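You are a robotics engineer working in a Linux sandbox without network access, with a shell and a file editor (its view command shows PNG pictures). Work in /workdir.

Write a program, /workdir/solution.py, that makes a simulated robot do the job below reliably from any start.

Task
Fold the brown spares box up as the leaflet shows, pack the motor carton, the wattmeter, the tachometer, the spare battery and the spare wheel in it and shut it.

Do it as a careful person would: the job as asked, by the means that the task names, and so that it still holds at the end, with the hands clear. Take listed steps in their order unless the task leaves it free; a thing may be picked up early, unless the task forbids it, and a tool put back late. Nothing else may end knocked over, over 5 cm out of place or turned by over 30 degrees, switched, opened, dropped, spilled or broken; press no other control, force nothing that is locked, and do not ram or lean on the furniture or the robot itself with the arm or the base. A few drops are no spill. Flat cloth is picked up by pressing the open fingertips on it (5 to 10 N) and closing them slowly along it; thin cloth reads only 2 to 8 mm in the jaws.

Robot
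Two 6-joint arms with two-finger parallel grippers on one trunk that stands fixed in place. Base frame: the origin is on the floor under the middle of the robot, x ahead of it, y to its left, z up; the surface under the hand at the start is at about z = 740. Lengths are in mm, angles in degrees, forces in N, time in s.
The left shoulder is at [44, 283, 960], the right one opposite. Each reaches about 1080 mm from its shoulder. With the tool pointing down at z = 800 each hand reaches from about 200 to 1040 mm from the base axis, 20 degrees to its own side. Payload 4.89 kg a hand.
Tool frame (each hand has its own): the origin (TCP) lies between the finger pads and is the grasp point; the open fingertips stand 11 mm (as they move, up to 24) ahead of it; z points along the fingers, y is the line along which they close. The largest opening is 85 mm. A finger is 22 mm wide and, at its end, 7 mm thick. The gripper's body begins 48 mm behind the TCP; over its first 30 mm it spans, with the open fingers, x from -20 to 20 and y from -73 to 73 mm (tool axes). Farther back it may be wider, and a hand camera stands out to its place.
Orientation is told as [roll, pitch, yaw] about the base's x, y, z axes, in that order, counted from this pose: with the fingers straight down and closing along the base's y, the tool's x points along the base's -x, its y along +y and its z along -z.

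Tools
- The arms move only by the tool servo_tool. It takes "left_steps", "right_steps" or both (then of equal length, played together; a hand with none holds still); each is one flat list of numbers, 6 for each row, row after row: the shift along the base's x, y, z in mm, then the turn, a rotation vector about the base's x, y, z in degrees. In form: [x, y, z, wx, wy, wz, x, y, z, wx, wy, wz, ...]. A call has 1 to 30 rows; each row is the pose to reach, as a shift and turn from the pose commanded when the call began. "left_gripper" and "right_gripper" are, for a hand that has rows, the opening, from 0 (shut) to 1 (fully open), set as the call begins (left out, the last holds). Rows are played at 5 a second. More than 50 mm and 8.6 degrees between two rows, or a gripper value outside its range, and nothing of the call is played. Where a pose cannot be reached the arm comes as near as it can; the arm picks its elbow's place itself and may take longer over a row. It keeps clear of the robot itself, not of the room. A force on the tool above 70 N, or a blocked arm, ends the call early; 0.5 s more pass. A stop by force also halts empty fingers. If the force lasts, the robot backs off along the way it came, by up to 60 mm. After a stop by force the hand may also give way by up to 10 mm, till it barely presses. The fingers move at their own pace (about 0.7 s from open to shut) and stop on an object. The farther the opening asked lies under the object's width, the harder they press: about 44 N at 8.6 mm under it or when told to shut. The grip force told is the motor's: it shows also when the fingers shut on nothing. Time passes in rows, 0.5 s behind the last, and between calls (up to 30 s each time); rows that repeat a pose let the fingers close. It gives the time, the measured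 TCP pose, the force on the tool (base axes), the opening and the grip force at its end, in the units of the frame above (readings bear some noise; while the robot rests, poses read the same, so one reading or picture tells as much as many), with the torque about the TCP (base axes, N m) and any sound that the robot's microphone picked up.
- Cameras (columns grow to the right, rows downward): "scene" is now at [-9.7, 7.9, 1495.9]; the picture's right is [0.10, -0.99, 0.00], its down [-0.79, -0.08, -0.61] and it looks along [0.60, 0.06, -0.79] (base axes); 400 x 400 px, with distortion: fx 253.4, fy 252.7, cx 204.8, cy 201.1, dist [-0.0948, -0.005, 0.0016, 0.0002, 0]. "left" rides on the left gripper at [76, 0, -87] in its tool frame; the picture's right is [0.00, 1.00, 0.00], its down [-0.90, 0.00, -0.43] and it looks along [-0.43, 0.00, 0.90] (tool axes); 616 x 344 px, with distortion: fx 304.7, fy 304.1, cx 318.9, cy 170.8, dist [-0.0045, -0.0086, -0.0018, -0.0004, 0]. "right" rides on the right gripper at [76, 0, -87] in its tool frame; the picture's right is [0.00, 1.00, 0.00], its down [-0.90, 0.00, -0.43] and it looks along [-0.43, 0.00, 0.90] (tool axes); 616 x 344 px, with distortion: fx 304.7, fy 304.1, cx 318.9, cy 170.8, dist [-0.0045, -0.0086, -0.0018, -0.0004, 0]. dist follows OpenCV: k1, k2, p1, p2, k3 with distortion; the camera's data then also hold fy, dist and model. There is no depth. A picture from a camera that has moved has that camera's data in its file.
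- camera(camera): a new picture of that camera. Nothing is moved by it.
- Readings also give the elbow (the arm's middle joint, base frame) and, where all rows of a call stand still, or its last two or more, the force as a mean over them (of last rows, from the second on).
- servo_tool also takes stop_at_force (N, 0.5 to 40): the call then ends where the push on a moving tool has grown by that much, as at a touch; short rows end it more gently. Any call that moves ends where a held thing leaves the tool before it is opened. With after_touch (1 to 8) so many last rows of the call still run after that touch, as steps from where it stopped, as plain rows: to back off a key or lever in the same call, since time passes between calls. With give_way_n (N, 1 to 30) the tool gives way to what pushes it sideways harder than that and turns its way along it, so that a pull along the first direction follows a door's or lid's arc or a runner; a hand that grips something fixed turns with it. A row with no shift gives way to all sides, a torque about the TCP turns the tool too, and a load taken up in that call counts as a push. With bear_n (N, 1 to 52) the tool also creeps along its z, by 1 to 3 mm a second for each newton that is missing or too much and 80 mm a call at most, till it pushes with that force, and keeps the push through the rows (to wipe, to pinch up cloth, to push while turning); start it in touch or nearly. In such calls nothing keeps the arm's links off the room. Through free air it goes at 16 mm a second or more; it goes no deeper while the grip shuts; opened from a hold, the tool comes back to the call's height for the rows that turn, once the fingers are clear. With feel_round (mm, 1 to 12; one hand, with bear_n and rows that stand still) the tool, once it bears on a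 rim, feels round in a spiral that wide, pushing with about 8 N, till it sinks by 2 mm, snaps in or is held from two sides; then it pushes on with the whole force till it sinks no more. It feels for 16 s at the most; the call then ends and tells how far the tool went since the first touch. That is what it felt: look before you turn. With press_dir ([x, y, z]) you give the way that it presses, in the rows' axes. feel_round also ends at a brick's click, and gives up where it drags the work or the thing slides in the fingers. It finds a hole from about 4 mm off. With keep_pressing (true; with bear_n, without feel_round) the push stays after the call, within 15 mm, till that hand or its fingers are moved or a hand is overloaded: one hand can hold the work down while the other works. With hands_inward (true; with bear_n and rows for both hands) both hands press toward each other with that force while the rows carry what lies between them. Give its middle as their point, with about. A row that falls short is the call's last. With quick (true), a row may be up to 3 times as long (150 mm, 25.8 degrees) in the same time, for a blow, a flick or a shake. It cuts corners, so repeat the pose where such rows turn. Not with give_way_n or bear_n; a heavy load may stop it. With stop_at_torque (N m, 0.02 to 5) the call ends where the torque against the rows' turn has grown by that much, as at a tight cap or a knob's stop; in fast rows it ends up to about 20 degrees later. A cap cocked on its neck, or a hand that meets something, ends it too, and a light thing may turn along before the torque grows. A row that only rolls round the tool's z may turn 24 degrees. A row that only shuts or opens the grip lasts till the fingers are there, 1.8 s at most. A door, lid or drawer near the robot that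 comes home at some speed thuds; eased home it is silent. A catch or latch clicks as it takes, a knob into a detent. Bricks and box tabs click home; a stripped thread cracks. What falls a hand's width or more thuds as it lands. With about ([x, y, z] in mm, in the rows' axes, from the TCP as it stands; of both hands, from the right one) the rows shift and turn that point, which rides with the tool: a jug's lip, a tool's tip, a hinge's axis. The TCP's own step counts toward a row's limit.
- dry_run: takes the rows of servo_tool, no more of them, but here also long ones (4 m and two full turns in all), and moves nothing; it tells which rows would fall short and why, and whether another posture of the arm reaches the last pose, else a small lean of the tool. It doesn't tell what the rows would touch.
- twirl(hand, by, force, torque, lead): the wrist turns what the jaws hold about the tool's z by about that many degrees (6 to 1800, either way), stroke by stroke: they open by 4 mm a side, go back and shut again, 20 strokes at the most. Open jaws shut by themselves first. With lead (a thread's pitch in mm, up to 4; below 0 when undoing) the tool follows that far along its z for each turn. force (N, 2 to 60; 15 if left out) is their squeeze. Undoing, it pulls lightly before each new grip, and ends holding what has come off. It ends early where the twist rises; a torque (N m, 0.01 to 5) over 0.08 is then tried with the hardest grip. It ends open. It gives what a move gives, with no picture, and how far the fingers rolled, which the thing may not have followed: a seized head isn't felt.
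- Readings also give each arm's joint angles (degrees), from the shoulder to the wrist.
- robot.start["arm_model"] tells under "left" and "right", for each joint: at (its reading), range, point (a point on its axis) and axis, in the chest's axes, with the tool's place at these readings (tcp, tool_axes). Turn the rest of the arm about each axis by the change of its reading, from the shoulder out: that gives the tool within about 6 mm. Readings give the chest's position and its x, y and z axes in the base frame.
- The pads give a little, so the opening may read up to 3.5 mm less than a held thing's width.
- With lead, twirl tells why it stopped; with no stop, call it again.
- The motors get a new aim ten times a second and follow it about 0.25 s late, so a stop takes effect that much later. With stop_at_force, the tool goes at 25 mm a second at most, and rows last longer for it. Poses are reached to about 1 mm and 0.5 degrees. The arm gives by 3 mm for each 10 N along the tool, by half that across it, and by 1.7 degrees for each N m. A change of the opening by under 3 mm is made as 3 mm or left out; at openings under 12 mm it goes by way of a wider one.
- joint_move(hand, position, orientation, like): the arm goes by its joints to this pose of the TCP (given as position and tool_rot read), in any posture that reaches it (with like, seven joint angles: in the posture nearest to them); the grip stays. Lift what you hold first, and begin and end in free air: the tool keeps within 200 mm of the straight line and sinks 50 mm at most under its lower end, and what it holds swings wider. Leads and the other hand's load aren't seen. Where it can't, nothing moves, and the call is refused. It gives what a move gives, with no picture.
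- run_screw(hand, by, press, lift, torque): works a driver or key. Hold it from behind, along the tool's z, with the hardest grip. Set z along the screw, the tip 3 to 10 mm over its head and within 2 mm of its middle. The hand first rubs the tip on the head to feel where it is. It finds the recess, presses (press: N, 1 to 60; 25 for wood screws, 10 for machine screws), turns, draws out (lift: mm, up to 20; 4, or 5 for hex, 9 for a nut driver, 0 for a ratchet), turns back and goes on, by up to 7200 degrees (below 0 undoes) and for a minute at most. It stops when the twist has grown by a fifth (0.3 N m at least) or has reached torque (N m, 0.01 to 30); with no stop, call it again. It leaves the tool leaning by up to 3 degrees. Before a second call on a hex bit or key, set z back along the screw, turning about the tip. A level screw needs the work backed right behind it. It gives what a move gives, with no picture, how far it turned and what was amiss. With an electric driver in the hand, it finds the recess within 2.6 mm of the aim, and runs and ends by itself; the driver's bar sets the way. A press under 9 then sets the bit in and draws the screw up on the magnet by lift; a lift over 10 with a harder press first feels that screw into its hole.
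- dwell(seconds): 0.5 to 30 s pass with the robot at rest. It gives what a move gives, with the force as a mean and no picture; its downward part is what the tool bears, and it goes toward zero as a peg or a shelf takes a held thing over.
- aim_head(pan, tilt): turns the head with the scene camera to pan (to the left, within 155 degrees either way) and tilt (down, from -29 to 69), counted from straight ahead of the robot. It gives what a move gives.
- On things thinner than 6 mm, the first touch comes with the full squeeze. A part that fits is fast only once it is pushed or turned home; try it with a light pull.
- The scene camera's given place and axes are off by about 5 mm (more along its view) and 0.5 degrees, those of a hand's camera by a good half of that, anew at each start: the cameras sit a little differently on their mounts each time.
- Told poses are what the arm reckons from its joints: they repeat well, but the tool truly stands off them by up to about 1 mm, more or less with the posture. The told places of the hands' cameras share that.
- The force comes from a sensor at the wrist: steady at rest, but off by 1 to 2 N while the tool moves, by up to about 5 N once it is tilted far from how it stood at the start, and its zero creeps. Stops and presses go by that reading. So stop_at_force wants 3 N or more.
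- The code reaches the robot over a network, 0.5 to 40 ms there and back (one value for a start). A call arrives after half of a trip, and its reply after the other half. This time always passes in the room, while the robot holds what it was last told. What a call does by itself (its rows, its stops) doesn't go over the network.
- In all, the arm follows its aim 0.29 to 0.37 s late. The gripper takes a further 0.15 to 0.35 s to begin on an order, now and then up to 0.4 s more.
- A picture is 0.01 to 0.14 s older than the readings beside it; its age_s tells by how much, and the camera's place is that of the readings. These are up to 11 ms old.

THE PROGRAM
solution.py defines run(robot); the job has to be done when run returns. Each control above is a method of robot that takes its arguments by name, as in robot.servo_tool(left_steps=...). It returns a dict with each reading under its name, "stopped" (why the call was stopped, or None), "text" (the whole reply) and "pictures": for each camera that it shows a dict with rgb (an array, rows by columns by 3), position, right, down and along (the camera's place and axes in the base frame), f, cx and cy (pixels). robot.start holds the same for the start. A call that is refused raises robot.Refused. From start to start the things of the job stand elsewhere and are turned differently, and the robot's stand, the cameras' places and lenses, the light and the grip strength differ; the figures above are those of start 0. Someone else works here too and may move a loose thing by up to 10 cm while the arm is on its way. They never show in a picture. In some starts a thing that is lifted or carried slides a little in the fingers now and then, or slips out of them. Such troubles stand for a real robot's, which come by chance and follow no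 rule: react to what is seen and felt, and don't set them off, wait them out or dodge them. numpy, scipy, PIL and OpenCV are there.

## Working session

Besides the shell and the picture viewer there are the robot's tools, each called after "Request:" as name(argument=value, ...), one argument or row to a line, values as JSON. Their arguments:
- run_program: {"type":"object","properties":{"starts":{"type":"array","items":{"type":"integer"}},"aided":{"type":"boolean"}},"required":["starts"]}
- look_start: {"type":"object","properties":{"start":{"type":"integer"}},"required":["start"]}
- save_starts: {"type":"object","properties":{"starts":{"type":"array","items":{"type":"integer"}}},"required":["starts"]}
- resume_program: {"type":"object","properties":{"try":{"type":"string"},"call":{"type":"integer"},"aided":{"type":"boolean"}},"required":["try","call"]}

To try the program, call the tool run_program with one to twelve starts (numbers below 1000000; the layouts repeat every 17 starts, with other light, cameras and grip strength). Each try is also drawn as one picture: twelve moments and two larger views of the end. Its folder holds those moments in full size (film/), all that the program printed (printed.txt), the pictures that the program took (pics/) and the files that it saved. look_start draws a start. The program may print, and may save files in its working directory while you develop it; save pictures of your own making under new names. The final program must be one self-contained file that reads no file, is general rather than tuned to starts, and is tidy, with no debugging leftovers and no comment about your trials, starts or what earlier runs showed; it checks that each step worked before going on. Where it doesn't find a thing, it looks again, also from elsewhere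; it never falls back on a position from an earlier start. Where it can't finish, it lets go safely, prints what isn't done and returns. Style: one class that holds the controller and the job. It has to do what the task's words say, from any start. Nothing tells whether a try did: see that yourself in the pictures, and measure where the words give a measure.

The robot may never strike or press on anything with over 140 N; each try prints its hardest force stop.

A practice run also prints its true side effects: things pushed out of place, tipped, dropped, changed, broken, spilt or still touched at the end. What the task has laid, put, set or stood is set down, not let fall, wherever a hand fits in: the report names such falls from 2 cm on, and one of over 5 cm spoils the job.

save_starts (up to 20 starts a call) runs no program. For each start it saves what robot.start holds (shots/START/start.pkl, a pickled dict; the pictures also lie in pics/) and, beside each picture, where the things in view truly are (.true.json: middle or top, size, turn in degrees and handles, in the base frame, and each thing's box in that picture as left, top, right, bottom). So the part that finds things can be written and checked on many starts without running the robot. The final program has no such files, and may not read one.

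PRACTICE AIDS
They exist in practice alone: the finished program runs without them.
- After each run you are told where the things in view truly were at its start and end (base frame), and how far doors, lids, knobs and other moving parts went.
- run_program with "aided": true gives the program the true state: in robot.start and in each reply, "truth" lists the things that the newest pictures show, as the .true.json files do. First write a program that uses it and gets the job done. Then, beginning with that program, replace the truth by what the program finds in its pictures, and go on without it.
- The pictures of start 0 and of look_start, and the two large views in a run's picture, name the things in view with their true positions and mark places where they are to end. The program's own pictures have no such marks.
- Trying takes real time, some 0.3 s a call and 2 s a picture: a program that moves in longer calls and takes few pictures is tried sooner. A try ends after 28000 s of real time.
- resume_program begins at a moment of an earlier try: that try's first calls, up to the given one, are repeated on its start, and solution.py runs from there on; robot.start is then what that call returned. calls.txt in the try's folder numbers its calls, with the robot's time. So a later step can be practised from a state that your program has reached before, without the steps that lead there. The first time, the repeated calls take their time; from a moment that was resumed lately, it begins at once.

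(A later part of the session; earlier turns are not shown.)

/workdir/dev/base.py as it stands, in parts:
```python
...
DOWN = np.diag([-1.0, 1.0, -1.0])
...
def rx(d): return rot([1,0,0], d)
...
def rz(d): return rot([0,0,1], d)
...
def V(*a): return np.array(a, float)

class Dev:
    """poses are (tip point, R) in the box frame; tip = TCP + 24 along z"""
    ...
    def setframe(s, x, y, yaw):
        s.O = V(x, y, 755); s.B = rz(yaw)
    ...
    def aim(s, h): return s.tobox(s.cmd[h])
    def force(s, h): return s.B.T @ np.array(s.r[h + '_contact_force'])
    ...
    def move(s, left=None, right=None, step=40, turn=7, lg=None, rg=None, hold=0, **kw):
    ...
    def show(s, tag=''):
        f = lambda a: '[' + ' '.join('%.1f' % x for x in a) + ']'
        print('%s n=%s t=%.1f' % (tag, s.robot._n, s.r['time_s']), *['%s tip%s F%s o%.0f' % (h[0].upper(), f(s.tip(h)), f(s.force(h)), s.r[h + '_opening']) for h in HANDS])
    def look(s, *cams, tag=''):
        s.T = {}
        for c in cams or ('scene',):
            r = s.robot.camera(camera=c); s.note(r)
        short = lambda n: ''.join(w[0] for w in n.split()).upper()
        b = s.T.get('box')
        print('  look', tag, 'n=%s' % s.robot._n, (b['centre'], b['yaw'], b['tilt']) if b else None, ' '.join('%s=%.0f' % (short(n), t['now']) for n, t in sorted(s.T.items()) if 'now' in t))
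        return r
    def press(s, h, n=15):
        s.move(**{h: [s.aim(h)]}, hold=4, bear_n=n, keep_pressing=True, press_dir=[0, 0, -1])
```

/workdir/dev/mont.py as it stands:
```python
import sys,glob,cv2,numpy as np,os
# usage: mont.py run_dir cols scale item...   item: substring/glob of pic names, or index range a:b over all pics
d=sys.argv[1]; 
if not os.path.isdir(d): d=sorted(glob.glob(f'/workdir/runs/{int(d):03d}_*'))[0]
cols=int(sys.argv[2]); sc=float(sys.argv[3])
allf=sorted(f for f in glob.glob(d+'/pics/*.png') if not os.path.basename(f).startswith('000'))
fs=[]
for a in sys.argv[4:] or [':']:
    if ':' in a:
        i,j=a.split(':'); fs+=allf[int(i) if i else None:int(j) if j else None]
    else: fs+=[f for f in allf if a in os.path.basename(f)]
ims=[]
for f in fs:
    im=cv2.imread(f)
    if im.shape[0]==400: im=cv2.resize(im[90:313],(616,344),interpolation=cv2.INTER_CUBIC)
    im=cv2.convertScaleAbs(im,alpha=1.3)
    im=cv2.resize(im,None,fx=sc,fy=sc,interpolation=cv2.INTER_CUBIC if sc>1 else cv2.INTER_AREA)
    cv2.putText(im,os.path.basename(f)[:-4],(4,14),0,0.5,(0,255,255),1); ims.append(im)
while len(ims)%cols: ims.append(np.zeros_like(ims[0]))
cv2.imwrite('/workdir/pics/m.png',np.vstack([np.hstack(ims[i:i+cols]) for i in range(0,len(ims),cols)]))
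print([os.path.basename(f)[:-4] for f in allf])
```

View /workdir/pics/o.png

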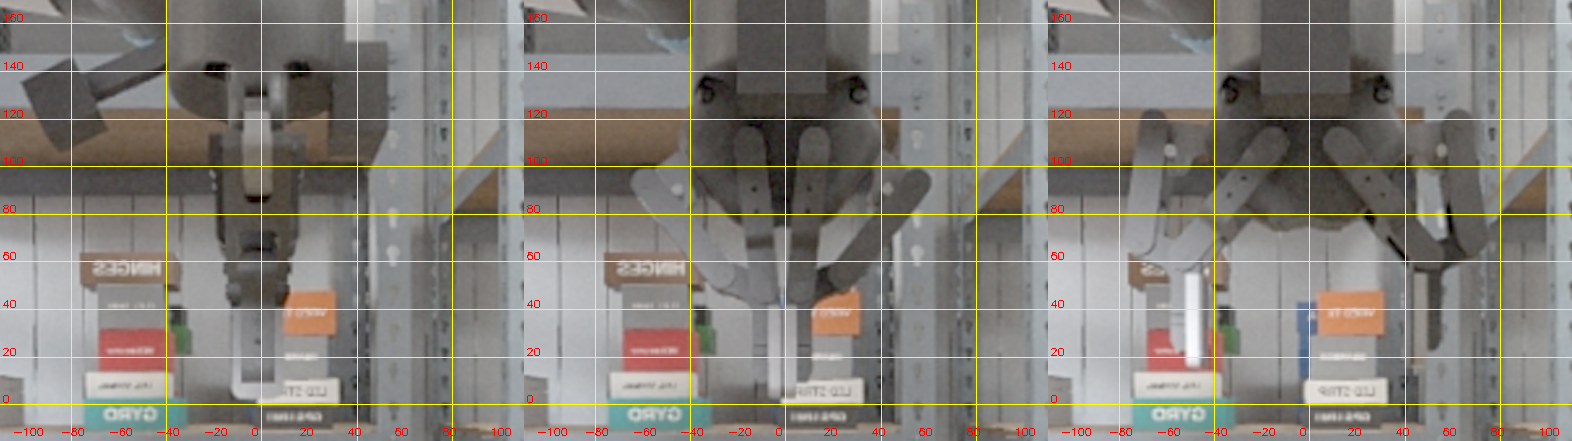

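Request:
resume_program(
  try="runs/004_start1",
  call=15,
  aided=true,
)

```text
start 1: the program ran to its end; ended at 38 s after 13 calls; force stops 0; side effects: order box is still touched; picture: runs/005_start1/film.png
truly, at the start (base frame, mm): brown spares box middle [640.0, -114.0, 756.0], turned 179.0 degrees; motor carton middle [733.0, 239.0, 766.0], turned -91.0 degrees; brown spares box inside top [640.0, -115.0, 758.0], turned 179.0 degrees; wattmeter middle [643.0, 240.0, 765.0], turned -91.0 degrees; tachometer middle [553.0, 240.0, 765.0], turned -91.0 degrees; spare battery middle [736.0, 128.0, 766.0], turned -178.0 degrees; spare wheel middle [562.0, 142.0, 763.0], turned -91.0 degrees; brown spares box right side middle [522.0, -113.0, 756.0], turned to 0.0 degrees (shut 90.0, open 0.0); brown spares box right back ear middle [521.0, -235.0, 756.0], turned to 0.0 degrees (shut 90.0, open 0.0); packing board middle [635.0, -155.0, 747.0], turned -91.0 degrees; brown spares box back wall middle [639.0, -237.0, 756.0], turned to -0.0 degrees (shut 90.0, open 0.0); brown spares box right front ear middle [523.0, 10.0, 756.0], turned to -0.0 degrees (shut 90.0, open 0.0); brown spares box front wall middle [641.0, 10.0, 756.0], turned to -0.0 degrees (shut 90.0, open 0.0); brown spares box right lid wing middle [530.0, -358.0, 756.0], turned to 0.0 degrees (shut 90.0, open 0.0); brown spares box wall top middle [641.0, 39.0, 756.0], turned to -0.0 degrees (shut 90.0, open 0.0); brown spares box left side middle [758.0, -115.0, 756.0], turned to 0.0 degrees (shut 90.0, open 0.0)
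truly, at the end (base frame, mm): brown spares box middle [640.0, -114.0, 756.0], turned 179.0 degrees; motor carton middle [733.0, 239.0, 766.0], turned -91.0 degrees; brown spares box inside top [640.0, -116.0, 758.0], turned 179.0 degrees; wattmeter middle [643.0, 239.0, 765.0], turned -91.0 degrees; tachometer middle [553.0, 240.0, 765.0], turned -91.0 degrees; spare wheel middle [562.0, 142.0, 763.0], turned -91.0 degrees; brown spares box front wall middle [642.0, 9.0, 756.0], turned to 0.0 degrees (shut 90.0, open 0.0); brown spares box right side middle [522.0, -113.0, 757.0], turned to 0.5 degrees (shut 90.0, open 0.0); brown spares box wall top middle [642.0, 39.0, 756.0], turned to -0.0 degrees (shut 90.0, open 0.0); brown spares box inner wall middle [642.0, 69.0, 757.0], turned to -0.0 degrees (shut 90.0, open 0.0); packing board middle [635.0, -155.0, 747.0], turned -91.0 degrees; brown spares box right back ear middle [521.0, -235.0, 757.0], turned to 0.0 degrees (shut 90.0, open 0.0); brown spares box left front ear middle [760.0, 7.0, 756.0], turned to 0.0 degrees (shut 90.0, open 0.0); brown spares box right front ear middle [524.0, 10.0, 757.0], turned to 0.0 degrees (shut 90.0, open 0.0); brown spares box left side middle [759.0, -115.0, 756.0], turned to 0.0 degrees (shut 90.0, open 0.0); brown spares box back wall middle [639.0, -237.0, 756.0], turned to 0.0 degrees (shut 90.0, open 0.0)
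truly, parts that move: brown spares box right side turns from 90 (shut) to 0 (open) degrees: 0 at the start, 0 to 0.5 on the way, 0.5 at the end; brown spares box right back ear turns from 90 (shut) to 0 (open) degrees: 0 at the start, 0 to 0 on the way, 0 at the end; brown spares box back wall turns from 90 (shut) to 0 (open) degrees: -0 at the start, -0 to -0 on the way, 0 at the end; brown spares box right front ear turns from 90 (shut) to 0 (open) degrees: -0 at the start, -0 to -0 on the way, 0 at the end; brown spares box front wall turns from 90 (shut) to 0 (open) degrees: -0 at the start, -0 to -0 on the way, 0 at the end; brown spares box right lid wing turns from 90 (shut) to 0 (open) degrees: 0 at the start, 0 to 0 on the way, 0 at the end; brown spares box wall top turns from 90 (shut) to 0 (open) degrees: -0 at the start, -0 to -0 on the way, -0 at the end; brown spares box left side turns from 90 (shut) to 0 (open) degrees: 0 at the start, 0 to 0 on the way, 0 at the end
push n=2 t=27.1 L tip[0.2 59.5 4.3] F[-4.3 0.9 19.4] o0 R tip[-155.4 -28.5 1.1] F[-6.0 1.1 0.3] o0
[-0.06, 0.08, 0.0] [-0.11, 0.05, 0.0]
lift 5 n=3 t=29.0 L tip[0.3 59.5 4.3] F[-4.6 0.7 19.4] o0 R tip[-153.6 -28.8 5.9] F[-0.2 -0.4 -0.4] o0
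  look  n=4 ([640.0, -114.0, 756.0], 179.0, 0) FW=0 IW=-0 LFE=0 LS=0 RBE=0 RFE=0 RS=0 WT=-0
lift 10 n=5 t=30.9 L tip[0.3 59.5 4.3] F[-4.5 0.6 19.2] o0 R tip[-153.3 -28.8 10.1] F[0.0 -0.1 -0.4] o0
  look  n=6 ([640.0, -114.0, 756.0], 179.0, 0) FW=0 IW=-0 LFE=0 LS=0 RBE=0 RFE=0 RS=0 WT=-0
lift 20 n=7 t=32.8 L tip[0.4 59.5 4.3] F[-4.2 0.6 19.4] o0 R tip[-150.5 -28.7 19.8] F[-0.8 0.2 -1.2] o0
  look  n=8 ([640.0, -114.0, 756.0], 179.0, 0) FW=0 IW=-0 LFE=0 LS=0 RBE=0 RFE=0 RS=0 WT=-0
lift 30 n=9 t=34.6 L tip[0.4 59.5 4.3] F[-4.0 0.5 19.3] o0 R tip[-146.2 -28.9 28.0] F[-0.6 0.7 -1.6] o0
  look  n=10 ([640.0, -114.0, 756.0], 179.0, 0) FW=0 IW=-0 LFE=0 LS=0 RBE=0 RFE=0 RS=0 WT=-0
lift 45 n=11 t=36.5 L tip[0.5 59.5 4.3] F[-3.9 0.5 19.1] o0 R tip[-137.9 -29.3 39.4] F[-0.2 -0.5 -0.2] o0
  look  n=12 ([640.0, -114.0, 756.0], 179.0, 0) FW=0 IW=-0 LFE=0 LS=0 RBE=0 RFE=0 RS=0 WT=-0
lift 60 n=13 t=38.4 L tip[0.5 59.4 4.3] F[-3.8 0.4 19.1] o0 R tip[-126.5 -28.8 47.7] F[-0.7 0.2 0.1] o0
  look  n=14 ([640.0, -114.0, 756.0], 179.0, 0) FW=0 IW=-0 LFE=0 LS=0 RBE=0 RFE=0 RS=0 WT=-0
```

```bash
cd /workdir
cat > dev/e2.py <<'EOF'
def run(robot):
    s = Dev(robot); s.setframe(640,-114,-0.6)
    s.cmd['right']=(s.cmd['right'][0], s.B@DOWN)
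    for F in (6,12):
        p=s.aim('right')[0]
        s.move(right=[(p+V(-4,0,0), DOWN)], hold=1)
        p=s.aim('right')[0]
        s.move(right=[(p+V(0,0,-10), DOWN)], stop_at_force=3, step=1); s.show('down')
        p=s.aim('right')[0]
        s.move(right=[(p+V(0,0,0.5), DOWN)], hold=1); s.show('up')
        s.move(right=[s.aim('right')], hold=10, bear_n=F, press_dir=[1,0,0]); s.show('bear')
        s.move(right=[s.aim('right')], hold=1); s.show('after')
        for i in range(6):
            p=s.aim('right')[0]
            s.move(right=[(p+V(0,0,0.7), DOWN)], hold=1, bear_n=F, press_dir=[1,0,0]); s.show('lift')
        s.look('right')
        p=s.aim('right')[0]
        s.move(right=[(V(-160,p[1],p[2]), DOWN)], hold=1)
EOF
cat dev/base.py dev/e2.py > solution.py
```

```text
(no output)
```

Request:
resume_program(
  try="runs/004_start1",
  call=15,
)

```text
start 1: the program ran to its end; ended at 56 s after 26 calls; force stops 0; side effects: order box is still touched; picture: runs/006_start1/film.png
truly, at the start (base frame, mm): brown spares box middle [640.0, -114.0, 756.0], turned 179.0 degrees; motor carton middle [733.0, 239.0, 766.0], turned -91.0 degrees; brown spares box inside top [640.0, -115.0, 758.0], turned 179.0 degrees; wattmeter middle [643.0, 240.0, 765.0], turned -91.0 degrees; tachometer middle [553.0, 240.0, 765.0], turned -91.0 degrees; spare battery middle [736.0, 128.0, 766.0], turned -178.0 degrees; spare wheel middle [562.0, 142.0, 763.0], turned -91.0 degrees; brown spares box right side middle [522.0, -113.0, 756.0], turned to 0.0 degrees (shut 90.0, open 0.0); brown spares box right back ear middle [521.0, -235.0, 756.0], turned to 0.0 degrees (shut 90.0, open 0.0); packing board middle [635.0, -155.0, 747.0],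 turned -91.0 degrees; brown spares box back wall middle [639.0, -237.0, 756.0], turned to -0.0 degrees (shut 90.0, open 0.0); brown spares box right front ear middle [523.0, 10.0, 756.0], turned to -0.0 degrees (shut 90.0, open 0.0); brown spares box front wall middle [641.0, 10.0, 756.0], turned to -0.0 degrees (shut 90.0, open 0.0); brown spares box right lid wing middle [530.0, -358.0, 756.0], turned to 0.0 degrees (shut 90.0, open 0.0); brown spares box wall top middle [641.0, 39.0, 756.0], turned to -0.0 degrees (shut 90.0, open 0.0); brown spares box left side middle [758.0, -115.0, 756.0], turned to 0.0 degrees (shut 90.0, open 0.0)
truly, at the end (base frame, mm): brown spares box middle [643.0, -114.0, 756.0], turned -180.0 degrees; motor carton middle [733.0, 239.0, 766.0], turned -91.0 degrees; brown spares box inside top [643.0, -116.0, 758.0], turned -180.0 degrees; wattmeter middle [643.0, 239.0, 765.0], turned -91.0 degrees; tachometer middle [553.0, 240.0, 765.0], turned -91.0 degrees; spare wheel middle [562.0, 142.0, 763.0], turned -91.0 degrees; brown spares box right side middle [525.0, -114.0, 757.0], turned to 0.8 degrees (shut 90.0, open 0.0); brown spares box front wall middle [643.0, 9.0, 756.0], turned to 0.0 degrees (shut 90.0, open 0.0); brown spares box wall top middle [643.0, 39.0, 757.0], turned to -0.0 degrees (shut 90.0, open 0.0); brown spares box right back ear middle [525.0, -237.0, 757.0], turned to 0.0 degrees (shut 90.0, open 0.0); brown spares box inner wall middle [643.0, 69.0, 757.0], turned to -0.0 degrees (shut 90.0, open 0.0); packing board middle [635.0, -155.0, 747.0], turned -91.0 degrees; brown spares box right front ear middle [525.0, 9.0, 757.0], turned to 0.0 degrees (shut 90.0, open 0.0); brown spares box left side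 middle [761.0, -114.0, 756.0], turned to 0.0 degrees (shut 90.0, open 0.0); brown spares box back wall middle [643.0, -237.0, 756.0], turned to 0.0 degrees (shut 90.0, open 0.0); brown spares box right lid wing middle [535.0, -359.0, 756.0], turned to 0.0 degrees (shut 90.0, open 0.0)
truly, parts that move: brown spares box right side turns from 90 (shut) to 0 (open) degrees: 0 at the start, 0 to 3.3 on the way, 0.8 at the end; brown spares box right back ear turns from 90 (shut) to 0 (open) degrees: 0 at the start, 0 to 0 on the way, 0 at the end; brown spares box back wall turns from 90 (shut) to 0 (open) degrees: -0 at the start, -0 to -0 on the way, 0 at the end; brown spares box right front ear turns from 90 (shut) to 0 (open) degrees: -0 at the start, -0 to -0 on the way, 0 at the end; brown spares box front wall turns from 90 (shut) to 0 (open) degrees: -0 at the start, -0 to -0 on the way, 0 at the end; brown spares box right lid wing turns from 90 (shut) to 0 (open) degrees: 0 at the start, 0 to 0 on the way, 0 at the end; brown spares box wall top turns from 90 (shut) to 0 (open) degrees: -0 at the start, -0 to -0 on the way, -0 at the end; brown spares box left side turns from 90 (shut) to 0 (open) degrees: 0 at the start, 0 to 0 on the way, 0 at the end
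   # ['stopped in row 5 (right hand): the force on the tool changed']
down n=3 t=28.4 L tip[0.2 59.7 4.1] F[-4.7 0.9 19.3] o0 R tip[-160.3 -29.4 -0.7] F[-0.1 0.2 -0.3] o0
up n=4 t=29.4 L tip[0.2 59.7 4.1] F[-4.5 0.9 19.5] o0 R tip[-159.6 -29.3 -0.1] F[0.1 -0.3 -0.8] o0
bear n=5 t=32.3 L tip[0.5 59.7 4.1] F[-3.8 0.5 19.1] o0 R tip[-155.5 -29.5 -0.2] F[-5.4 0.9 0.0] o0
after n=6 t=33.4 L tip[0.6 59.7 4.1] F[-3.7 0.5 19.0] o0 R tip[-155.4 -29.5 -0.2] F[-5.1 0.6 -0.1] o0
lift n=7 t=34.4 L tip[0.6 59.7 4.1] F[-3.3 0.4 19.2] o0 R tip[-155.3 -29.3 -0.1] F[-4.9 1.1 -0.3] o0
lift n=8 t=35.5 L tip[0.7 59.7 4.1] F[-3.4 0.5 18.9] o0 R tip[-155.3 -29.4 0.1] F[-6.7 -1.4 -0.3] o0
lift n=9 t=36.5 L tip[0.7 59.7 4.1] F[-3.1 0.4 19.0] o0 R tip[-155.0 -29.5 0.8] F[-6.9 -1.2 -0.6] o0
lift n=10 t=37.6 L tip[0.8 59.8 4.0] F[-3.1 0.5 18.9] o0 R tip[-155.0 -29.3 2.1] F[-4.1 -1.0 -2.0] o0
lift n=11 t=38.7 L tip[0.8 59.7 4.0] F[-2.6 0.1 18.8] o0 R tip[-154.9 -29.3 2.1] F[-5.8 1.5 -2.0] o0
lift n=12 t=39.7 L tip[0.9 59.7 4.0] F[-2.7 0.2 18.8] o0 R tip[-154.7 -29.6 2.9] F[-6.3 -1.1 -1.7] o0
  look  n=13 None 
   # ['stopped in row 7 (right hand): the force on the tool changed']
down n=16 t=43.8 L tip[1.0 59.6 4.1] F[-2.6 0.4 19.9] o0 R tip[-162.6 -29.0 -0.4] F[0.1 0.5 0.4] o0
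up n=17 t=44.9 L tip[1.0 59.6 4.1] F[-2.7 0.5 20.1] o0 R tip[-162.2 -29.1 -0.2] F[-0.3 0.1 0.2] o0
bear n=18 t=47.8 L tip[1.3 59.6 4.2] F[-0.9 0.4 19.2] o0 R tip[-154.0 -29.6 -0.5] F[-13.5 -1.6 2.3] o0
after n=19 t=48.8 L tip[1.5 59.7 4.2] F[-0.6 0.3 19.3] o0 R tip[-153.9 -29.6 -0.5] F[-13.2 -1.5 2.3] o0
lift n=20 t=49.9 L tip[1.5 59.7 4.2] F[-0.5 0.1 19.3] o0 R tip[-153.8 -29.7 -0.4] F[-12.8 -1.4 -0.5] o0
lift n=21 t=51.0 L tip[1.6 59.7 4.2] F[-0.5 0.3 19.3] o0 R tip[-153.6 -29.5 0.4] F[-9.9 -1.7 -0.9] o0
lift n=22 t=52.0 L tip[1.7 59.7 4.2] F[-0.0 0.3 19.3] o0 R tip[-153.4 -29.6 0.3] F[-12.3 -1.7 -0.5] o0
lift n=23 t=53.1 L tip[1.8 59.7 4.2] F[0.1 0.2 19.4] o0 R tip[-153.1 -29.8 0.9] F[-9.1 -1.8 -1.5] o0
lift n=24 t=54.1 L tip[1.9 59.7 4.2] F[0.6 0.2 19.0] o0 R tip[-153.0 -29.8 1.7] F[-11.7 -2.2 -1.9] o0
lift n=25 t=55.2 L tip[2.0 59.8 4.0] F[1.1 0.2 18.8] o0 R tip[-152.7 -30.2 2.3] F[-12.0 -1.8 -1.6] o0
  look  n=26 None
```

```bash
cd /workdir; cat > dev/e2.py <<'EOF'
def run(robot):
    s = Dev(robot); s.setframe(640,-114,-0.6)
    s.cmd['right']=(s.cmd['right'][0], s.B@DOWN)
    p = s.aim('right')[0]; L=54.0; u0=p[0]+L
    def arc(a): return V(u0-L*np.cos(np.radians(a)), p[1], p[2]+L*np.sin(np.radians(a)))
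    a0=0
    for a in [10,25,40]:
        d=s.aim('right')[0]-arc(a0)
        s.move(right=[(arc(x)+d, DOWN) for x in np.linspace(a0,a,5)[1:]], hold=1, bear_n=7, press_dir=[1,0,0]); s.show('lift %d'%a); a0=a
        s.look('right')
    for u,z in [(-125,33),(-115,33),(-104,33)]:
        s.move(right=[(V(u,p[1],z),DOWN)],step=4,hold=2); s.show('push'); s.look('right')
    s.move(right=[(V(-140,p[1],33),DOWN)],step=10,hold=2); s.show('back'); s.look('right')
    for u,z in [(-85,33),(-70,25)]:
        s.move(right=[(V(-104,p[1],33),DOWN),(V(u,p[1],z),DOWN)],step=6,hold=2); s.show('push'); s.look('right')
        s.move(right=[(V(-104,p[1],33),DOWN),(V(-140,p[1],33),DOWN)],step=10,hold=2); s.show('back'); s.look('right')
    robot.dwell(seconds=10); s.look('right')
EOF
cat dev/base.py dev/e2.py > solution.py
```

```text
(no output)
```

Request:
resume_program(
  try="runs/006_start1",
  call=20,
  aided=true,
)

```text
start 1: the program ran to its end; ended at 67 s after 24 calls; force stops 0; side effects: order box is still touched; picture: runs/007_start1/film.png
truly, at the start (base frame, mm): brown spares box middle [640.0, -114.0, 756.0], turned 179.0 degrees; motor carton middle [733.0, 239.0, 766.0], turned -91.0 degrees; brown spares box inside top [640.0, -115.0, 758.0], turned 179.0 degrees; wattmeter middle [643.0, 240.0, 765.0], turned -91.0 degrees; tachometer middle [553.0, 240.0, 765.0], turned -91.0 degrees; spare battery middle [736.0, 128.0, 766.0], turned -178.0 degrees; spare wheel middle [562.0, 142.0, 763.0], turned -91.0 degrees; brown spares box right side middle [522.0, -113.0, 756.0], turned to 0.0 degrees (shut 90.0, open 0.0); brown spares box right back ear middle [521.0, -235.0, 756.0], turned to 0.0 degrees (shut 90.0, open 0.0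); packing board middle [635.0, -155.0, 747.0], turned -91.0 degrees; brown spares box back wall middle [639.0, -237.0, 756.0], turned to -0.0 degrees (shut 90.0, open 0.0); brown spares box right front ear middle [523.0, 10.0, 756.0], turned to -0.0 degrees (shut 90.0, open 0.0); brown spares box front wall middle [641.0, 10.0, 756.0], turned to -0.0 degrees (shut 90.0, open 0.0); brown spares box right lid wing middle [530.0, -358.0, 756.0], turned to 0.0 degrees (shut 90.0, open 0.0); brown spares box wall top middle [641.0, 39.0, 756.0], turned to -0.0 degrees (shut 90.0, open 0.0); brown spares box left side middle [758.0, -115.0, 756.0], turned to 0.0 degrees (shut 90.0, open 0.0)
truly, at the end (base frame, mm): brown spares box middle [641.0, -114.0, 756.0], turned 180.0 degrees; motor carton middle [733.0, 239.0, 766.0], turned -91.0 degrees; brown spares box inside top [641.0, -116.0, 758.0], turned 180.0 degrees; wattmeter middle [643.0, 239.0, 765.0], turned -91.0 degrees; tachometer middle [553.0, 240.0, 765.0], turned -91.0 degrees; spare wheel middle [562.0, 142.0, 763.0], turned -91.0 degrees; brown spares box front wall middle [642.0, 9.0, 756.0], turned to 0.0 degrees (shut 90.0, open 0.0); brown spares box right side middle [523.0, -113.0, 757.0], turned to 0.2 degrees (shut 90.0, open 0.0); brown spares box wall top middle [642.0, 39.0, 756.0], turned to -0.0 degrees (shut 90.0, open 0.0); brown spares box right back ear middle [522.0, -236.0, 757.0], turned to 0.0 degrees (shut 90.0, open 0.0); brown spares box inner wall middle [643.0, 68.0, 757.0], turned to -0.0 degrees (shut 90.0, open 0.0); packing board middle [635.0, -155.0, 747.0], turned -91.0 degrees; brown spares box right front ear middle [524.0, 9.0, 757.0], turned to 0.0 degrees (shut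 90.0, open 0.0); brown spares box left side middle [759.0, -115.0, 756.0], turned to 0.0 degrees (shut 90.0, open 0.0); brown spares box back wall middle [640.0, -237.0, 756.0], turned to 0.0 degrees (shut 90.0, open 0.0); brown spares box right lid wing middle [531.0, -358.0, 756.0], turned to 0.0 degrees (shut 90.0, open 0.0)
truly, parts that move: brown spares box right side turns from 90 (shut) to 0 (open) degrees: 0 at the start, 0 to 0.2 on the way, 0.2 at the end; brown spares box right back ear turns from 90 (shut) to 0 (open) degrees: 0 at the start, 0 to 0 on the way, 0 at the end; brown spares box back wall turns from 90 (shut) to 0 (open) degrees: -0 at the start, -0 to -0 on the way, 0 at the end; brown spares box right front ear turns from 90 (shut) to 0 (open) degrees: -0 at the start, -0 to -0 on the way, 0 at the end; brown spares box front wall turns from 90 (shut) to 0 (open) degrees: -0 at the start, -0 to -0 on the way, 0 at the end; brown spares box right lid wing turns from 90 (shut) to 0 (open) degrees: 0 at the start, 0 to 0 on the way, 0 at the end; brown spares box wall top turns from 90 (shut) to 0 (open) degrees: -0 at the start, -0 to -0 on the way, -0 at the end; brown spares box left side turns from 90 (shut) to 0 (open) degrees: 0 at the start, 0 to 0 on the way, 0 at the end
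lift 10 n=2 t=35.0 L tip[0.7 59.7 4.1] F[-3.6 0.2 19.3] o0 R tip[-152.6 -28.6 9.0] F[-0.0 0.3 -0.6] o0
  look  n=3 ([641.0, -114.0, 756.0], 180.0, 0) BW=0 FW=0 IW=-0 LS=0 RBE=0 RFE=0 RLW=0 RS=0 WT=-0
lift 25 n=4 t=36.7 L tip[0.7 59.6 4.1] F[-3.4 0.4 19.2] o0 R tip[-138.6 -29.4 23.0] F[-0.3 0.5 -0.5] o0
  look  n=5 ([641.0, -114.0, 756.0], 180.0, 0) BW=0 FW=0 IW=-0 LS=0 RBE=0 RFE=0 RLW=0 RS=0 WT=-0
lift 40 n=6 t=38.4 L tip[0.7 59.6 4.1] F[-3.5 0.3 19.3] o0 R tip[-121.1 -28.5 34.6] F[-0.8 0.8 -0.1] o0
  look  n=7 ([641.0, -114.0, 756.0], 180.0, 0) BW=0 FW=0 IW=-0 LS=0 RBE=0 RFE=0 RLW=0 RS=0 WT=-0
push n=8 t=39.9 L tip[0.7 59.6 4.1] F[-3.5 0.4 19.1] o0 R tip[-124.5 -30.1 33.4] F[-0.2 0.2 -0.2] o0
  look  n=9 ([641.0, -114.0, 756.0], 180.0, 0) BW=0 FW=0 IW=-0 LS=0 RBE=0 RFE=0 RLW=0 RS=0 WT=-0
push n=10 t=41.6 L tip[0.7 59.6 4.1] F[-3.3 0.2 19.2] o0 R tip[-115.2 -30.5 33.0] F[-0.2 0.7 -0.1] o0
  look  n=11 ([641.0, -114.0, 756.0], 180.0, 0) BW=0 FW=0 IW=-0 LS=0 RBE=0 RFE=0 RLW=0 RS=0 WT=-0
push n=12 t=43.3 L tip[0.7 59.6 4.1] F[-3.1 0.3 19.0] o0 R tip[-103.7 -30.2 33.0] F[-0.9 -0.0 -0.2] o0
  look  n=13 ([641.0, -114.0, 756.0], 180.0, 0) BW=0 FW=0 IW=-0 LS=0 RBE=0 RFE=0 RLW=0 RS=0 WT=-0
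back n=14 t=45.1 L tip[0.8 59.6 4.1] F[-3.0 0.4 19.2] o0 R tip[-139.7 -30.4 33.4] F[-0.4 0.3 -0.3] o0
  look  n=15 ([641.0, -114.0, 756.0], 180.0, 0) BW=0 FW=0 IW=-0 LS=0 RBE=0 RFE=0 RLW=0 RS=0 WT=-0
push n=16 t=48.2 L tip[0.8 59.5 4.2] F[-2.8 0.1 19.4] o0 R tip[-84.8 -30.3 32.8] F[-0.2 0.1 -0.4] o0
  look  n=17 ([641.0, -114.0, 756.0], 180.0, 0) BW=0 FW=0 IW=-0 LS=0 RBE=0 RFE=0 RLW=0 RS=0 WT=-0
back n=18 t=50.5 L tip[0.9 59.4 4.2] F[-2.7 -0.0 19.1] o0 R tip[-139.6 -30.1 33.2] F[0.1 -0.5 -0.1] o0
  look  n=19 ([641.0, -114.0, 756.0], 180.0, 0) BW=0 FW=0 IW=-0 LS=0 RBE=0 RFE=0 RLW=0 RS=0 WT=-0
push n=20 t=54.0 L tip[0.9 59.4 4.2] F[-2.7 -0.2 18.9] o0 R tip[-70.1 -29.9 24.9] F[-0.1 -0.0 -0.1] o0
  look  n=21 ([641.0, -114.0, 756.0], 180.0, 0) BW=0 FW=0 IW=-0 LBE=0 LS=0 RBE=0 RFE=0 RS=0 WT=-0
back n=22 t=56.7 L tip[0.9 59.4 4.2] F[-2.3 -0.2 18.9] o0 R tip[-139.5 -30.2 33.3] F[0.4 0.0 -0.4] o0
  look  n=23 ([641.0, -114.0, 756.0], 180.0, 0) BW=0 FW=0 IW=-0 LS=0 RBE=0 RFE=0 RLW=0 RS=0 WT=-0
  look  n=25 ([641.0, -114.0, 756.0], 180.0, 0) BW=0 FW=0 IW=-0 LS=0 RBE=0 RFE=0 RLW=0 RS=0 WT=-0
```

```bash
cd /workdir; head -22 runs/006_start1/calls.txt | tail -9
```

```text
14 25.8 s servo_tool
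15 25.9 s camera
16 26.9 s servo_tool
17 28.4 s servo_tool
18 29.4 s servo_tool
19 32.3 s servo_tool
20 33.4 s servo_tool
21 34.4 s servo_tool
22 35.5 s servo_tool
```

```bash
cd /workdir; cat > dev/e2.py <<'EOF'
def run(robot):
    s = Dev(robot); s.setframe(640,-114,-0.6)
    s.cmd['right']=(s.cmd['right'][0], s.B@DOWN)
    s.cmd['left']=(s.cmd['left'][0], s.B@rx(-25)@DOWN)
    s.press('left',40)
    for F,st,R,hw in ((12,2.0,DOWN,11),(12,0.5,DOWN,11),(7,0.5,DOWN,11),(7,2,rz(90)@DOWN,8),(7,0.5,rz(90)@DOWN,8)):
        p=s.aim('right')[0]
        s.move(right=[(V(-162,-30,p[2]), s.aim('right')[1]),(V(-162,-30,8), R),(V(-149-hw,-30,3), R)], hold=1)
        p=s.aim('right')[0]
        s.move(right=[(p+V(0,0,-10), R)], stop_at_force=3, step=1); s.show('down')
        p=s.aim('right')[0]
        s.move(right=[(p+V(0,0,0.3), R)], hold=12, bear_n=F, press_dir=[1,0,0]); s.show('bear')
        p=s.aim('right')[0]
        s.move(right=[(p+V(0.3,0,8), R)], step=st, hold=1, bear_n=F, press_dir=[1,0,0]); s.show('lift F%s st%s'%(F,st))
        s.look('right')
        if s.T['right side']['now']>3:
            p=s.aim('right')[0]
            s.move(right=[(p+V(0,0,-8), R)], step=1, hold=1, bear_n=F, press_dir=[1,0,0])
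EOF
cat dev/base.py dev/e2.py > solution.py
```

```text
(no output)
```

Request:
resume_program(
  try="runs/004_start1",
  call=15,
  aided=true,
)

```text
start 1: the program ran to its end; ended at 90 s after 30 calls; force stops 0; side effects: order box is still touched; picture: runs/008_start1/film.png
truly, at the start (base frame, mm): brown spares box middle [640.0, -114.0, 756.0], turned 179.0 degrees; motor carton middle [733.0, 239.0, 766.0], turned -91.0 degrees; brown spares box inside top [640.0, -115.0, 758.0], turned 179.0 degrees; wattmeter middle [643.0, 240.0, 765.0], turned -91.0 degrees; tachometer middle [553.0, 240.0, 765.0], turned -91.0 degrees; spare battery middle [736.0, 128.0, 766.0], turned -178.0 degrees; spare wheel middle [562.0, 142.0, 763.0], turned -91.0 degrees; brown spares box right side middle [522.0, -113.0, 756.0], turned to 0.0 degrees (shut 90.0, open 0.0); brown spares box right back ear middle [521.0, -235.0, 756.0], turned to 0.0 degrees (shut 90.0, open 0.0); packing board middle [635.0, -155.0, 747.0], turned -91.0 degrees; brown spares box back wall middle [639.0, -237.0, 756.0], turned to -0.0 degrees (shut 90.0, open 0.0); brown spares box right front ear middle [523.0, 10.0, 756.0], turned to -0.0 degrees (shut 90.0, open 0.0); brown spares box front wall middle [641.0, 10.0, 756.0], turned to -0.0 degrees (shut 90.0, open 0.0); brown spares box right lid wing middle [530.0, -358.0, 756.0], turned to 0.0 degrees (shut 90.0, open 0.0); brown spares box wall top middle [641.0, 39.0, 756.0], turned to -0.0 degrees (shut 90.0, open 0.0); brown spares box left side middle [758.0, -115.0, 756.0], turned to 0.0 degrees (shut 90.0, open 0.0)
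truly, at the end (base frame, mm): brown spares box middle [644.0, -114.0, 756.0], turned -180.0 degrees; motor carton middle [734.0, 239.0, 766.0], turned -91.0 degrees; brown spares box inside top [644.0, -116.0, 758.0], turned -180.0 degrees; wattmeter middle [644.0, 239.0, 765.0], turned -91.0 degrees; tachometer middle [554.0, 240.0, 765.0], turned -91.0 degrees; spare wheel middle [563.0, 142.0, 763.0], turned -91.0 degrees; brown spares box right side middle [526.0, -115.0, 756.0], turned to 0.0 degrees (shut 90.0, open 0.0); brown spares box front wall middle [644.0, 9.0, 756.0], turned to 0.1 degrees (shut 90.0, open 0.0); brown spares box wall top middle [644.0, 39.0, 757.0], turned to -0.0 degrees (shut 90.0, open 0.0); brown spares box right back ear middle [526.0, -237.0, 757.0], turned to 0.1 degrees (shut 90.0, open 0.0); brown spares box inner wall middle [644.0, 68.0, 757.0], turned to -0.0 degrees (shut 90.0, open 0.0); packing board middle [635.0, -156.0, 747.0], turned -91.0 degrees; brown spares box right front ear middle [526.0, 8.0, 757.0], turned to 0.1 degrees (shut 90.0, open 0.0); brown spares box left side middle [762.0, -114.0, 756.0], turned to 0.0 degrees (shut 90.0, open 0.0); brown spares box back wall middle [644.0, -238.0, 756.0], turned to 0.0 degrees (shut 90.0, open 0.0); brown spares box right lid wing middle [536.0, -359.0, 756.0], turned to 0.0 degrees (shut 90.0, open 0.0)
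truly, parts that move: brown spares box right side turns from 90 (shut) to 0 (open) degrees: 0 at the start, 0 to 7.9 on the way, 0 at the end; brown spares box right back ear turns from 90 (shut) to 0 (open) degrees: 0 at the start, 0 to 0.1 on the way, 0.1 at the end; brown spares box back wall turns from 90 (shut) to 0 (open) degrees: -0 at the start, -0 to -0 on the way, 0 at the end; brown spares box right front ear turns from 90 (shut) to 0 (open) degrees: -0 at the start, -0 to 0.1 on the way, 0.1 at the end; brown spares box front wall turns from 90 (shut) to 0 (open) degrees: -0 at the start, -0 to 0.1 on the way, 0.1 at the end; brown spares box right lid wing turns from 90 (shut) to 0 (open) degrees: 0 at the start, 0 to 0 on the way, 0 at the end; brown spares box wall top turns from 90 (shut) to 0 (open) degrees: -0 at the start, -0 to -0 on the way, -0 at the end; brown spares box left side turns from 90 (shut) to 0 (open) degrees: 0 at the start, 0 to 0 on the way, 0 at the end
   # ['stopped in row 6 (right hand): the force on the tool changed']
down n=4 t=31.6 L tip[0.5 59.6 3.8] F[-10.3 2.5 41.3] o0 R tip[-159.1 -29.8 -0.5] F[-1.3 -0.0 1.6] o0
bear n=5 t=34.9 L tip[0.9 59.5 3.9] F[-8.7 2.1 40.9] o0 R tip[-155.2 -30.0 0.1] F[-11.6 -0.2 3.7] o0
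lift F12 st2.0 n=6 t=36.8 L tip[1.1 59.5 3.9] F[-8.0 1.7 40.8] o0 R tip[-154.0 -30.6 5.9] F[-10.2 1.1 -1.7] o0
  look  n=7 ([641.0, -114.0, 756.0], 180.0, 0) BW=0 FW=0 IW=-0 LS=0 RBE=0 RFE=0 RLW=0 RS=6 WT=-0
   # ['stopped in row 6 (right hand): the force on the tool changed']
down n=10 t=42.5 L tip[1.4 59.6 4.0] F[-7.1 1.2 41.0] o0 R tip[-155.2 -29.8 -0.7] F[-1.1 0.5 2.1] o0
bear n=11 t=45.7 L tip[1.6 59.5 4.0] F[-5.6 0.9 40.5] o0 R tip[-153.8 -29.9 0.0] F[-11.1 1.2 5.5] o0
lift F12 st0.5 n=12 t=50.0 L tip[2.1 59.4 3.9] F[-4.7 0.5 40.4] o0 R tip[-152.6 -30.3 5.8] F[-10.4 -1.8 -1.6] o0
  look  n=13 ([642.0, -114.0, 756.0], 180.0, 0) BW=0 FW=0 IW=-0 LS=0 RBE=0 RFE=0 RLW=0 RS=6 WT=-0
   # ['stopped in row 7 (right hand): the force on the tool changed']
down n=16 t=55.8 L tip[2.6 59.3 4.0] F[-3.8 0.4 39.9] o0 R tip[-155.2 -29.2 -0.5] F[0.9 0.3 2.2] o0
bear n=17 t=59.1 L tip[2.7 59.2 4.0] F[-3.2 0.2 39.8] o0 R tip[-152.5 -29.4 -0.1] F[-6.3 0.6 3.1] o0
lift F7 st0.5 n=18 t=63.3 L tip[3.0 59.3 3.8] F[-2.7 0.1 40.0] o0 R tip[-151.8 -29.5 6.1] F[-7.8 0.9 -2.9] o0
  look  n=19 ([643.0, -114.0, 756.0], 180.0, 0) BW=0 FW=0 IW=-0 LS=0 RBE=0 RFE=0 RLW=0 RS=7 WT=-0
   # ['stopped in row 6 (right hand): the force on the tool changed']
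down n=22 t=71.4 L tip[3.2 59.2 3.8] F[-1.9 -0.2 39.8] o0 R tip[-154.7 -29.4 -0.3] F[-0.7 0.2 -0.2] o0
bear n=23 t=74.7 L tip[3.3 59.2 3.8] F[-1.8 -0.3 39.6] o0 R tip[-146.3 -29.8 -0.5] F[-6.8 -0.1 0.2] o0
lift F7 st2 n=24 t=76.5 L tip[3.4 59.2 3.8] F[-1.7 -0.5 39.6] o0 R tip[-145.8 -29.7 6.7] F[-5.0 0.7 -2.0] o0
  look  n=25 ([644.0, -114.0, 756.0], 180.0, 0) BW=0 FW=0 IW=-0 LS=0 RBE=0 RFE=0 RLW=0 RS=8 WT=-0
   # ['stopped in row 6 (right hand): the force on the tool changed']
down n=28 t=82.2 L tip[3.5 59.2 3.8] F[-1.3 -0.4 39.6] o0 R tip[-154.8 -29.4 -0.6] F[-1.2 0.7 2.1] o0
bear n=29 t=85.4 L tip[3.5 58.9 4.0] F[-0.9 -0.4 39.3] o0 R tip[-142.2 -29.6 1.9] F[-2.9 -0.1 7.1] o0
lift F7 st0.5 n=30 t=89.7 L tip[3.5 58.9 4.0] F[-1.3 -0.4 39.7] o0 R tip[-115.8 -30.2 8.0] F[-0.6 -0.2 -0.6] o0
  look  n=31 ([644.0, -114.0, 756.0], -180.0, 0) BW=0 FW=0 IW=-0 LS=0 RBE=0 RFE=0 RLW=0 RS=0 WT=-0
```

```bash
cd /workdir; grep -n "36.8" runs/008_start1/calls.txt; cat > dev/e2.py <<'EOF'
def run(robot):
    s = Dev(robot); s.setframe(641,-114,-0.4)
    s.cmd['right']=(s.cmd['right'][0], s.B@DOWN)
    p = s.aim('right')[0]; L=54.0; u0=p[0]+L
    def arc(a): return V(u0-L*np.cos(np.radians(a)), p[1], L*np.sin(np.radians(a)))
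    a0=6
    for a in [20,40]:
        d=s.aim('right')[0]-arc(a0)
        s.move(right=[(arc(x)+d, DOWN) for x in np.linspace(a0,a,5)[1:]], hold=1, bear_n=7, press_dir=[1,0,0]); s.show('lift %d'%a); a0=a
        s.look('right')
    for u,z in [(-125,38),(-115,36),(-104,33)]:
        s.move(right=[(V(u,p[1],z),DOWN)],step=4,hold=2); s.show('push'); s.look('right')
    s.move(right=[(V(-150,p[1],33),DOWN)],step=10,hold=2); s.show('back'); s.look('right')
    for u,z in [(-85,33),(-70,25)]:
        s.move(right=[(V(-104,p[1],33),DOWN),(V(u,p[1],z),DOWN)],step=6,hold=2); s.show('push'); s.look('right')
        s.move(right=[(V(-104,p[1],33),DOWN),(V(-140,p[1],33),DOWN)],step=10,hold=2); s.show('back'); s.look('right')
    robot.dwell(seconds=10); s.look('right')
EOF
cat dev/base.py dev/e2.py > solution.py
```

```text
20:20 36.8 s servo_tool
21:21 36.8 s camera
```

Request:
resume_program(
  try="runs/008_start1",
  call=20,
  aided=true,
)

```text
start 1: the program ran to its end; ended at 70 s after 22 calls; force stops 0; side effects: order box is still touched; picture: runs/009_start1/film.png
truly, at the start (base frame, mm): brown spares box middle [640.0, -114.0, 756.0], turned 179.0 degrees; motor carton middle [733.0, 239.0, 766.0], turned -91.0 degrees; brown spares box inside top [640.0, -115.0, 758.0], turned 179.0 degrees; wattmeter middle [643.0, 240.0, 765.0], turned -91.0 degrees; tachometer middle [553.0, 240.0, 765.0], turned -91.0 degrees; spare battery middle [736.0, 128.0, 766.0], turned -178.0 degrees; spare wheel middle [562.0, 142.0, 763.0], turned -91.0 degrees; brown spares box right side middle [522.0, -113.0, 756.0], turned to 0.0 degrees (shut 90.0, open 0.0); brown spares box right back ear middle [521.0, -235.0, 756.0], turned to 0.0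 degrees (shut 90.0, open 0.0); packing board middle [635.0, -155.0, 747.0], turned -91.0 degrees; brown spares box back wall middle [639.0, -237.0, 756.0], turned to -0.0 degrees (shut 90.0, open 0.0); brown spares box right front ear middle [523.0, 10.0, 756.0], turned to -0.0 degrees (shut 90.0, open 0.0); brown spares box front wall middle [641.0, 10.0, 756.0], turned to -0.0 degrees (shut 90.0, open 0.0); brown spares box right lid wing middle [530.0, -358.0, 756.0], turned to 0.0 degrees (shut 90.0, open 0.0); brown spares box wall top middle [641.0, 39.0, 756.0], turned to -0.0 degrees (shut 90.0, open 0.0); brown spares box left side middle [758.0, -115.0, 756.0], turned to 0.0 degrees (shut 90.0, open 0.0)
truly, at the end (base frame, mm): brown spares box middle [642.0, -114.0, 756.0], turned 179.0 degrees; motor carton middle [734.0, 239.0, 766.0], turned -91.0 degrees; brown spares box inside top [642.0, -116.0, 758.0], turned 179.0 degrees; wattmeter middle [644.0, 239.0, 765.0], turned -91.0 degrees; tachometer middle [554.0, 240.0, 765.0], turned -91.0 degrees; spare wheel middle [563.0, 142.0, 763.0], turned -91.0 degrees; brown spares box front wall middle [643.0, 9.0, 756.0], turned to 0.0 degrees (shut 90.0, open 0.0); brown spares box right side middle [524.0, -113.0, 756.0], turned to 0.0 degrees (shut 90.0, open 0.0); brown spares box wall top middle [644.0, 39.0, 757.0], turned to -0.0 degrees (shut 90.0, open 0.0); brown spares box right back ear middle [523.0, -236.0, 757.0], turned to 0.0 degrees (shut 90.0, open 0.0); brown spares box inner wall middle [644.0, 68.0, 757.0], turned to -0.0 degrees (shut 90.0, open 0.0); packing board middle [635.0, -156.0, 747.0], turned -91.0 degrees; brown spares box right front ear middle [525.0, 9.0, 757.0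], turned to 0.0 degrees (shut 90.0, open 0.0); brown spares box left side middle [760.0, -115.0, 756.0], turned to 0.0 degrees (shut 90.0, open 0.0); brown spares box back wall middle [641.0, -238.0, 756.0], turned to 0.0 degrees (shut 90.0, open 0.0); brown spares box right lid wing middle [532.0, -358.0, 756.0], turned to 0.0 degrees (shut 90.0, open 0.0)
truly, parts that move: brown spares box right side turns from 90 (shut) to 0 (open) degrees: 0 at the start, 0 to 6.4 on the way, 0 at the end; brown spares box right back ear turns from 90 (shut) to 0 (open) degrees: 0 at the start, 0 to 0 on the way, 0 at the end; brown spares box back wall turns from 90 (shut) to 0 (open) degrees: -0 at the start, -0 to -0 on the way, 0 at the end; brown spares box right front ear turns from 90 (shut) to 0 (open) degrees: -0 at the start, -0 to -0 on the way, 0 at the end; brown spares box front wall turns from 90 (shut) to 0 (open) degrees: -0 at the start, -0 to -0 on the way, 0 at the end; brown spares box right lid wing turns from 90 (shut) to 0 (open) degrees: 0 at the start, 0 to 0 on the way, 0 at the end; brown spares box wall top turns from 90 (shut) to 0 (open) degrees: -0 at the start, -0 to -0 on the way, -0 at the end; brown spares box left side turns from 90 (shut) to 0 (open) degrees: 0 at the start, 0 to 0 on the way, 0 at the end
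lift 20 n=2 t=38.4 L tip[0.4 59.4 3.8] F[-8.2 1.7 40.9] o0 R tip[-147.4 -30.1 20.6] F[-0.5 0.7 -0.5] o0
  look  n=3 ([641.0, -114.0, 756.0], 180.0, 0) BW=0 FW=0 IW=-0 LS=0 RBE=0 RFE=0 RLW=0 RS=0 WT=-0
lift 40 n=4 t=40.1 L tip[0.5 59.4 3.8] F[-8.1 1.7 41.0] o0 R tip[-129.4 -29.8 37.1] F[-0.5 0.2 -0.5] o0
  look  n=5 ([641.0, -114.0, 756.0], 180.0, 0) BW=0 FW=0 IW=-0 LS=0 RBE=0 RFE=0 RLW=0 RS=0 WT=-0
push n=6 t=41.6 L tip[0.6 59.4 3.8] F[-7.8 1.5 40.9] o0 R tip[-125.1 -30.0 37.2] F[-0.4 0.6 -0.3] o0
  look  n=7 ([641.0, -114.0, 756.0], 180.0, 0) BW=0 FW=0 IW=-0 LS=0 RBE=0 RFE=0 RLW=0 RS=0 WT=-0
push n=8 t=43.3 L tip[0.7 59.4 3.8] F[-7.8 1.6 40.8] o0 R tip[-114.6 -30.0 35.7] F[-0.9 -0.0 0.0] o0
  look  n=9 ([641.0, -114.0, 756.0], 180.0, 0) BW=0 FW=0 IW=-0 LS=0 RBE=0 RFE=0 RLW=0 RS=0 WT=-0
push n=10 t=45.0 L tip[0.7 59.4 3.8] F[-7.2 1.2 40.9] o0 R tip[-103.1 -29.8 32.9] F[-1.2 -0.1 -0.6] o0
  look  n=11 ([641.0, -114.0, 756.0], 180.0, 0) BW=0 FW=0 IW=-0 LS=0 RBE=0 RFE=0 RLW=0 RS=0 WT=-0
back n=12 t=47.0 L tip[0.8 59.3 3.8] F[-7.1 1.3 40.8] o0 R tip[-149.7 -29.5 32.2] F[-0.4 0.2 -0.4] o0
  look  n=13 ([642.0, -114.0, 756.0], 180.0, 0) BW=0 FW=0 IW=-0 LS=0 RBE=0 RFE=0 RLW=0 RS=0 WT=-0
push n=14 t=50.5 L tip[0.9 59.2 3.7] F[-6.6 1.0 41.0] o0 R tip[-84.4 -30.1 32.6] F[-0.6 -0.5 0.0] o0
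  look  n=15 ([642.0, -114.0, 756.0], 180.0, 0) BW=0 FW=0 IW=-0 LS=0 RBE=0 RFE=0 RLW=0 RS=0 WT=-0
back n=16 t=52.8 L tip[0.9 59.2 3.7] F[-6.3 1.1 40.7] o0 R tip[-139.9 -29.7 32.2] F[0.5 -0.4 -0.3] o0
  look  n=17 ([642.0, -114.0, 756.0], 180.0, 0) BW=0 FW=0 IW=-0 LS=0 RBE=0 RFE=0 RLW=0 RS=0 WT=-0
push n=18 t=56.3 L tip[1.1 59.1 3.8] F[-5.9 0.8 40.8] o0 R tip[-69.5 -29.8 24.7] F[-1.3 0.2 -0.5] o0
  look  n=19 ([642.0, -114.0, 756.0], 180.0, 0) BW=0 FW=0 IW=-0 LBE=0 LS=0 RBE=0 RFE=0 RS=0 WT=-0
back n=20 t=59.0 L tip[1.1 59.1 3.8] F[-5.8 0.5 40.5] o0 R tip[-139.8 -30.3 32.9] F[0.5 0.6 -0.4] o0
  look  n=21 ([642.0, -114.0, 756.0], 180.0, 0) BW=0 FW=0 IW=-0 LS=0 RBE=0 RFE=0 RLW=0 RS=0 WT=-0
  look  n=23 ([642.0, -114.0, 756.0], 179.0, 0) BW=0 FW=0 IW=-0 LS=0 RBE=0 RFE=0 RLW=0 RS=0 WT=-0
```

```bash
cd /workdir; cat > dev/e2.py <<'EOF'
def run(robot):
    s = Dev(robot); s.setframe(641,-114,-0.4)
    s.cmd['right']=(s.cmd['right'][0], s.B@DOWN)
    p = s.aim('right')[0]; L=54.0; u0=p[0]+L
    def arc(a): return V(u0-L*np.cos(np.radians(a)), p[1], L*np.sin(np.radians(a)))
    a0=6
    for a in [12,20,30,45,60]:
        s.move(right=[(arc(x), DOWN) for x in np.linspace(a0,a,7)[1:]], hold=2); s.show('lift %d'%a); a0=a
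        if a in (20,60): s.look('right')
        if s.force('right')[0]>-1: s.look('right'); return
    s.move(right=[(V(-150,p[1],45),DOWN)],step=10,hold=2); s.show('back'); s.look('right')
    for u,z in [(-104,30),(-85,30),(-70,25)]:
        s.move(right=[(V(-160,p[1],20),DOWN),(V(-104,p[1],30),DOWN),(V(u,p[1],z),DOWN)],step=8,hold=2); s.show('push'); s.look('right')
        s.move(right=[(V(-104,p[1],33),DOWN),(V(-140,p[1],33),DOWN)],step=10,hold=2); s.show('back'); s.look('right')
    robot.dwell(seconds=10); s.look('right')
EOF
cat dev/base.py dev/e2.py > solution.py
```

```text
(no output)
```

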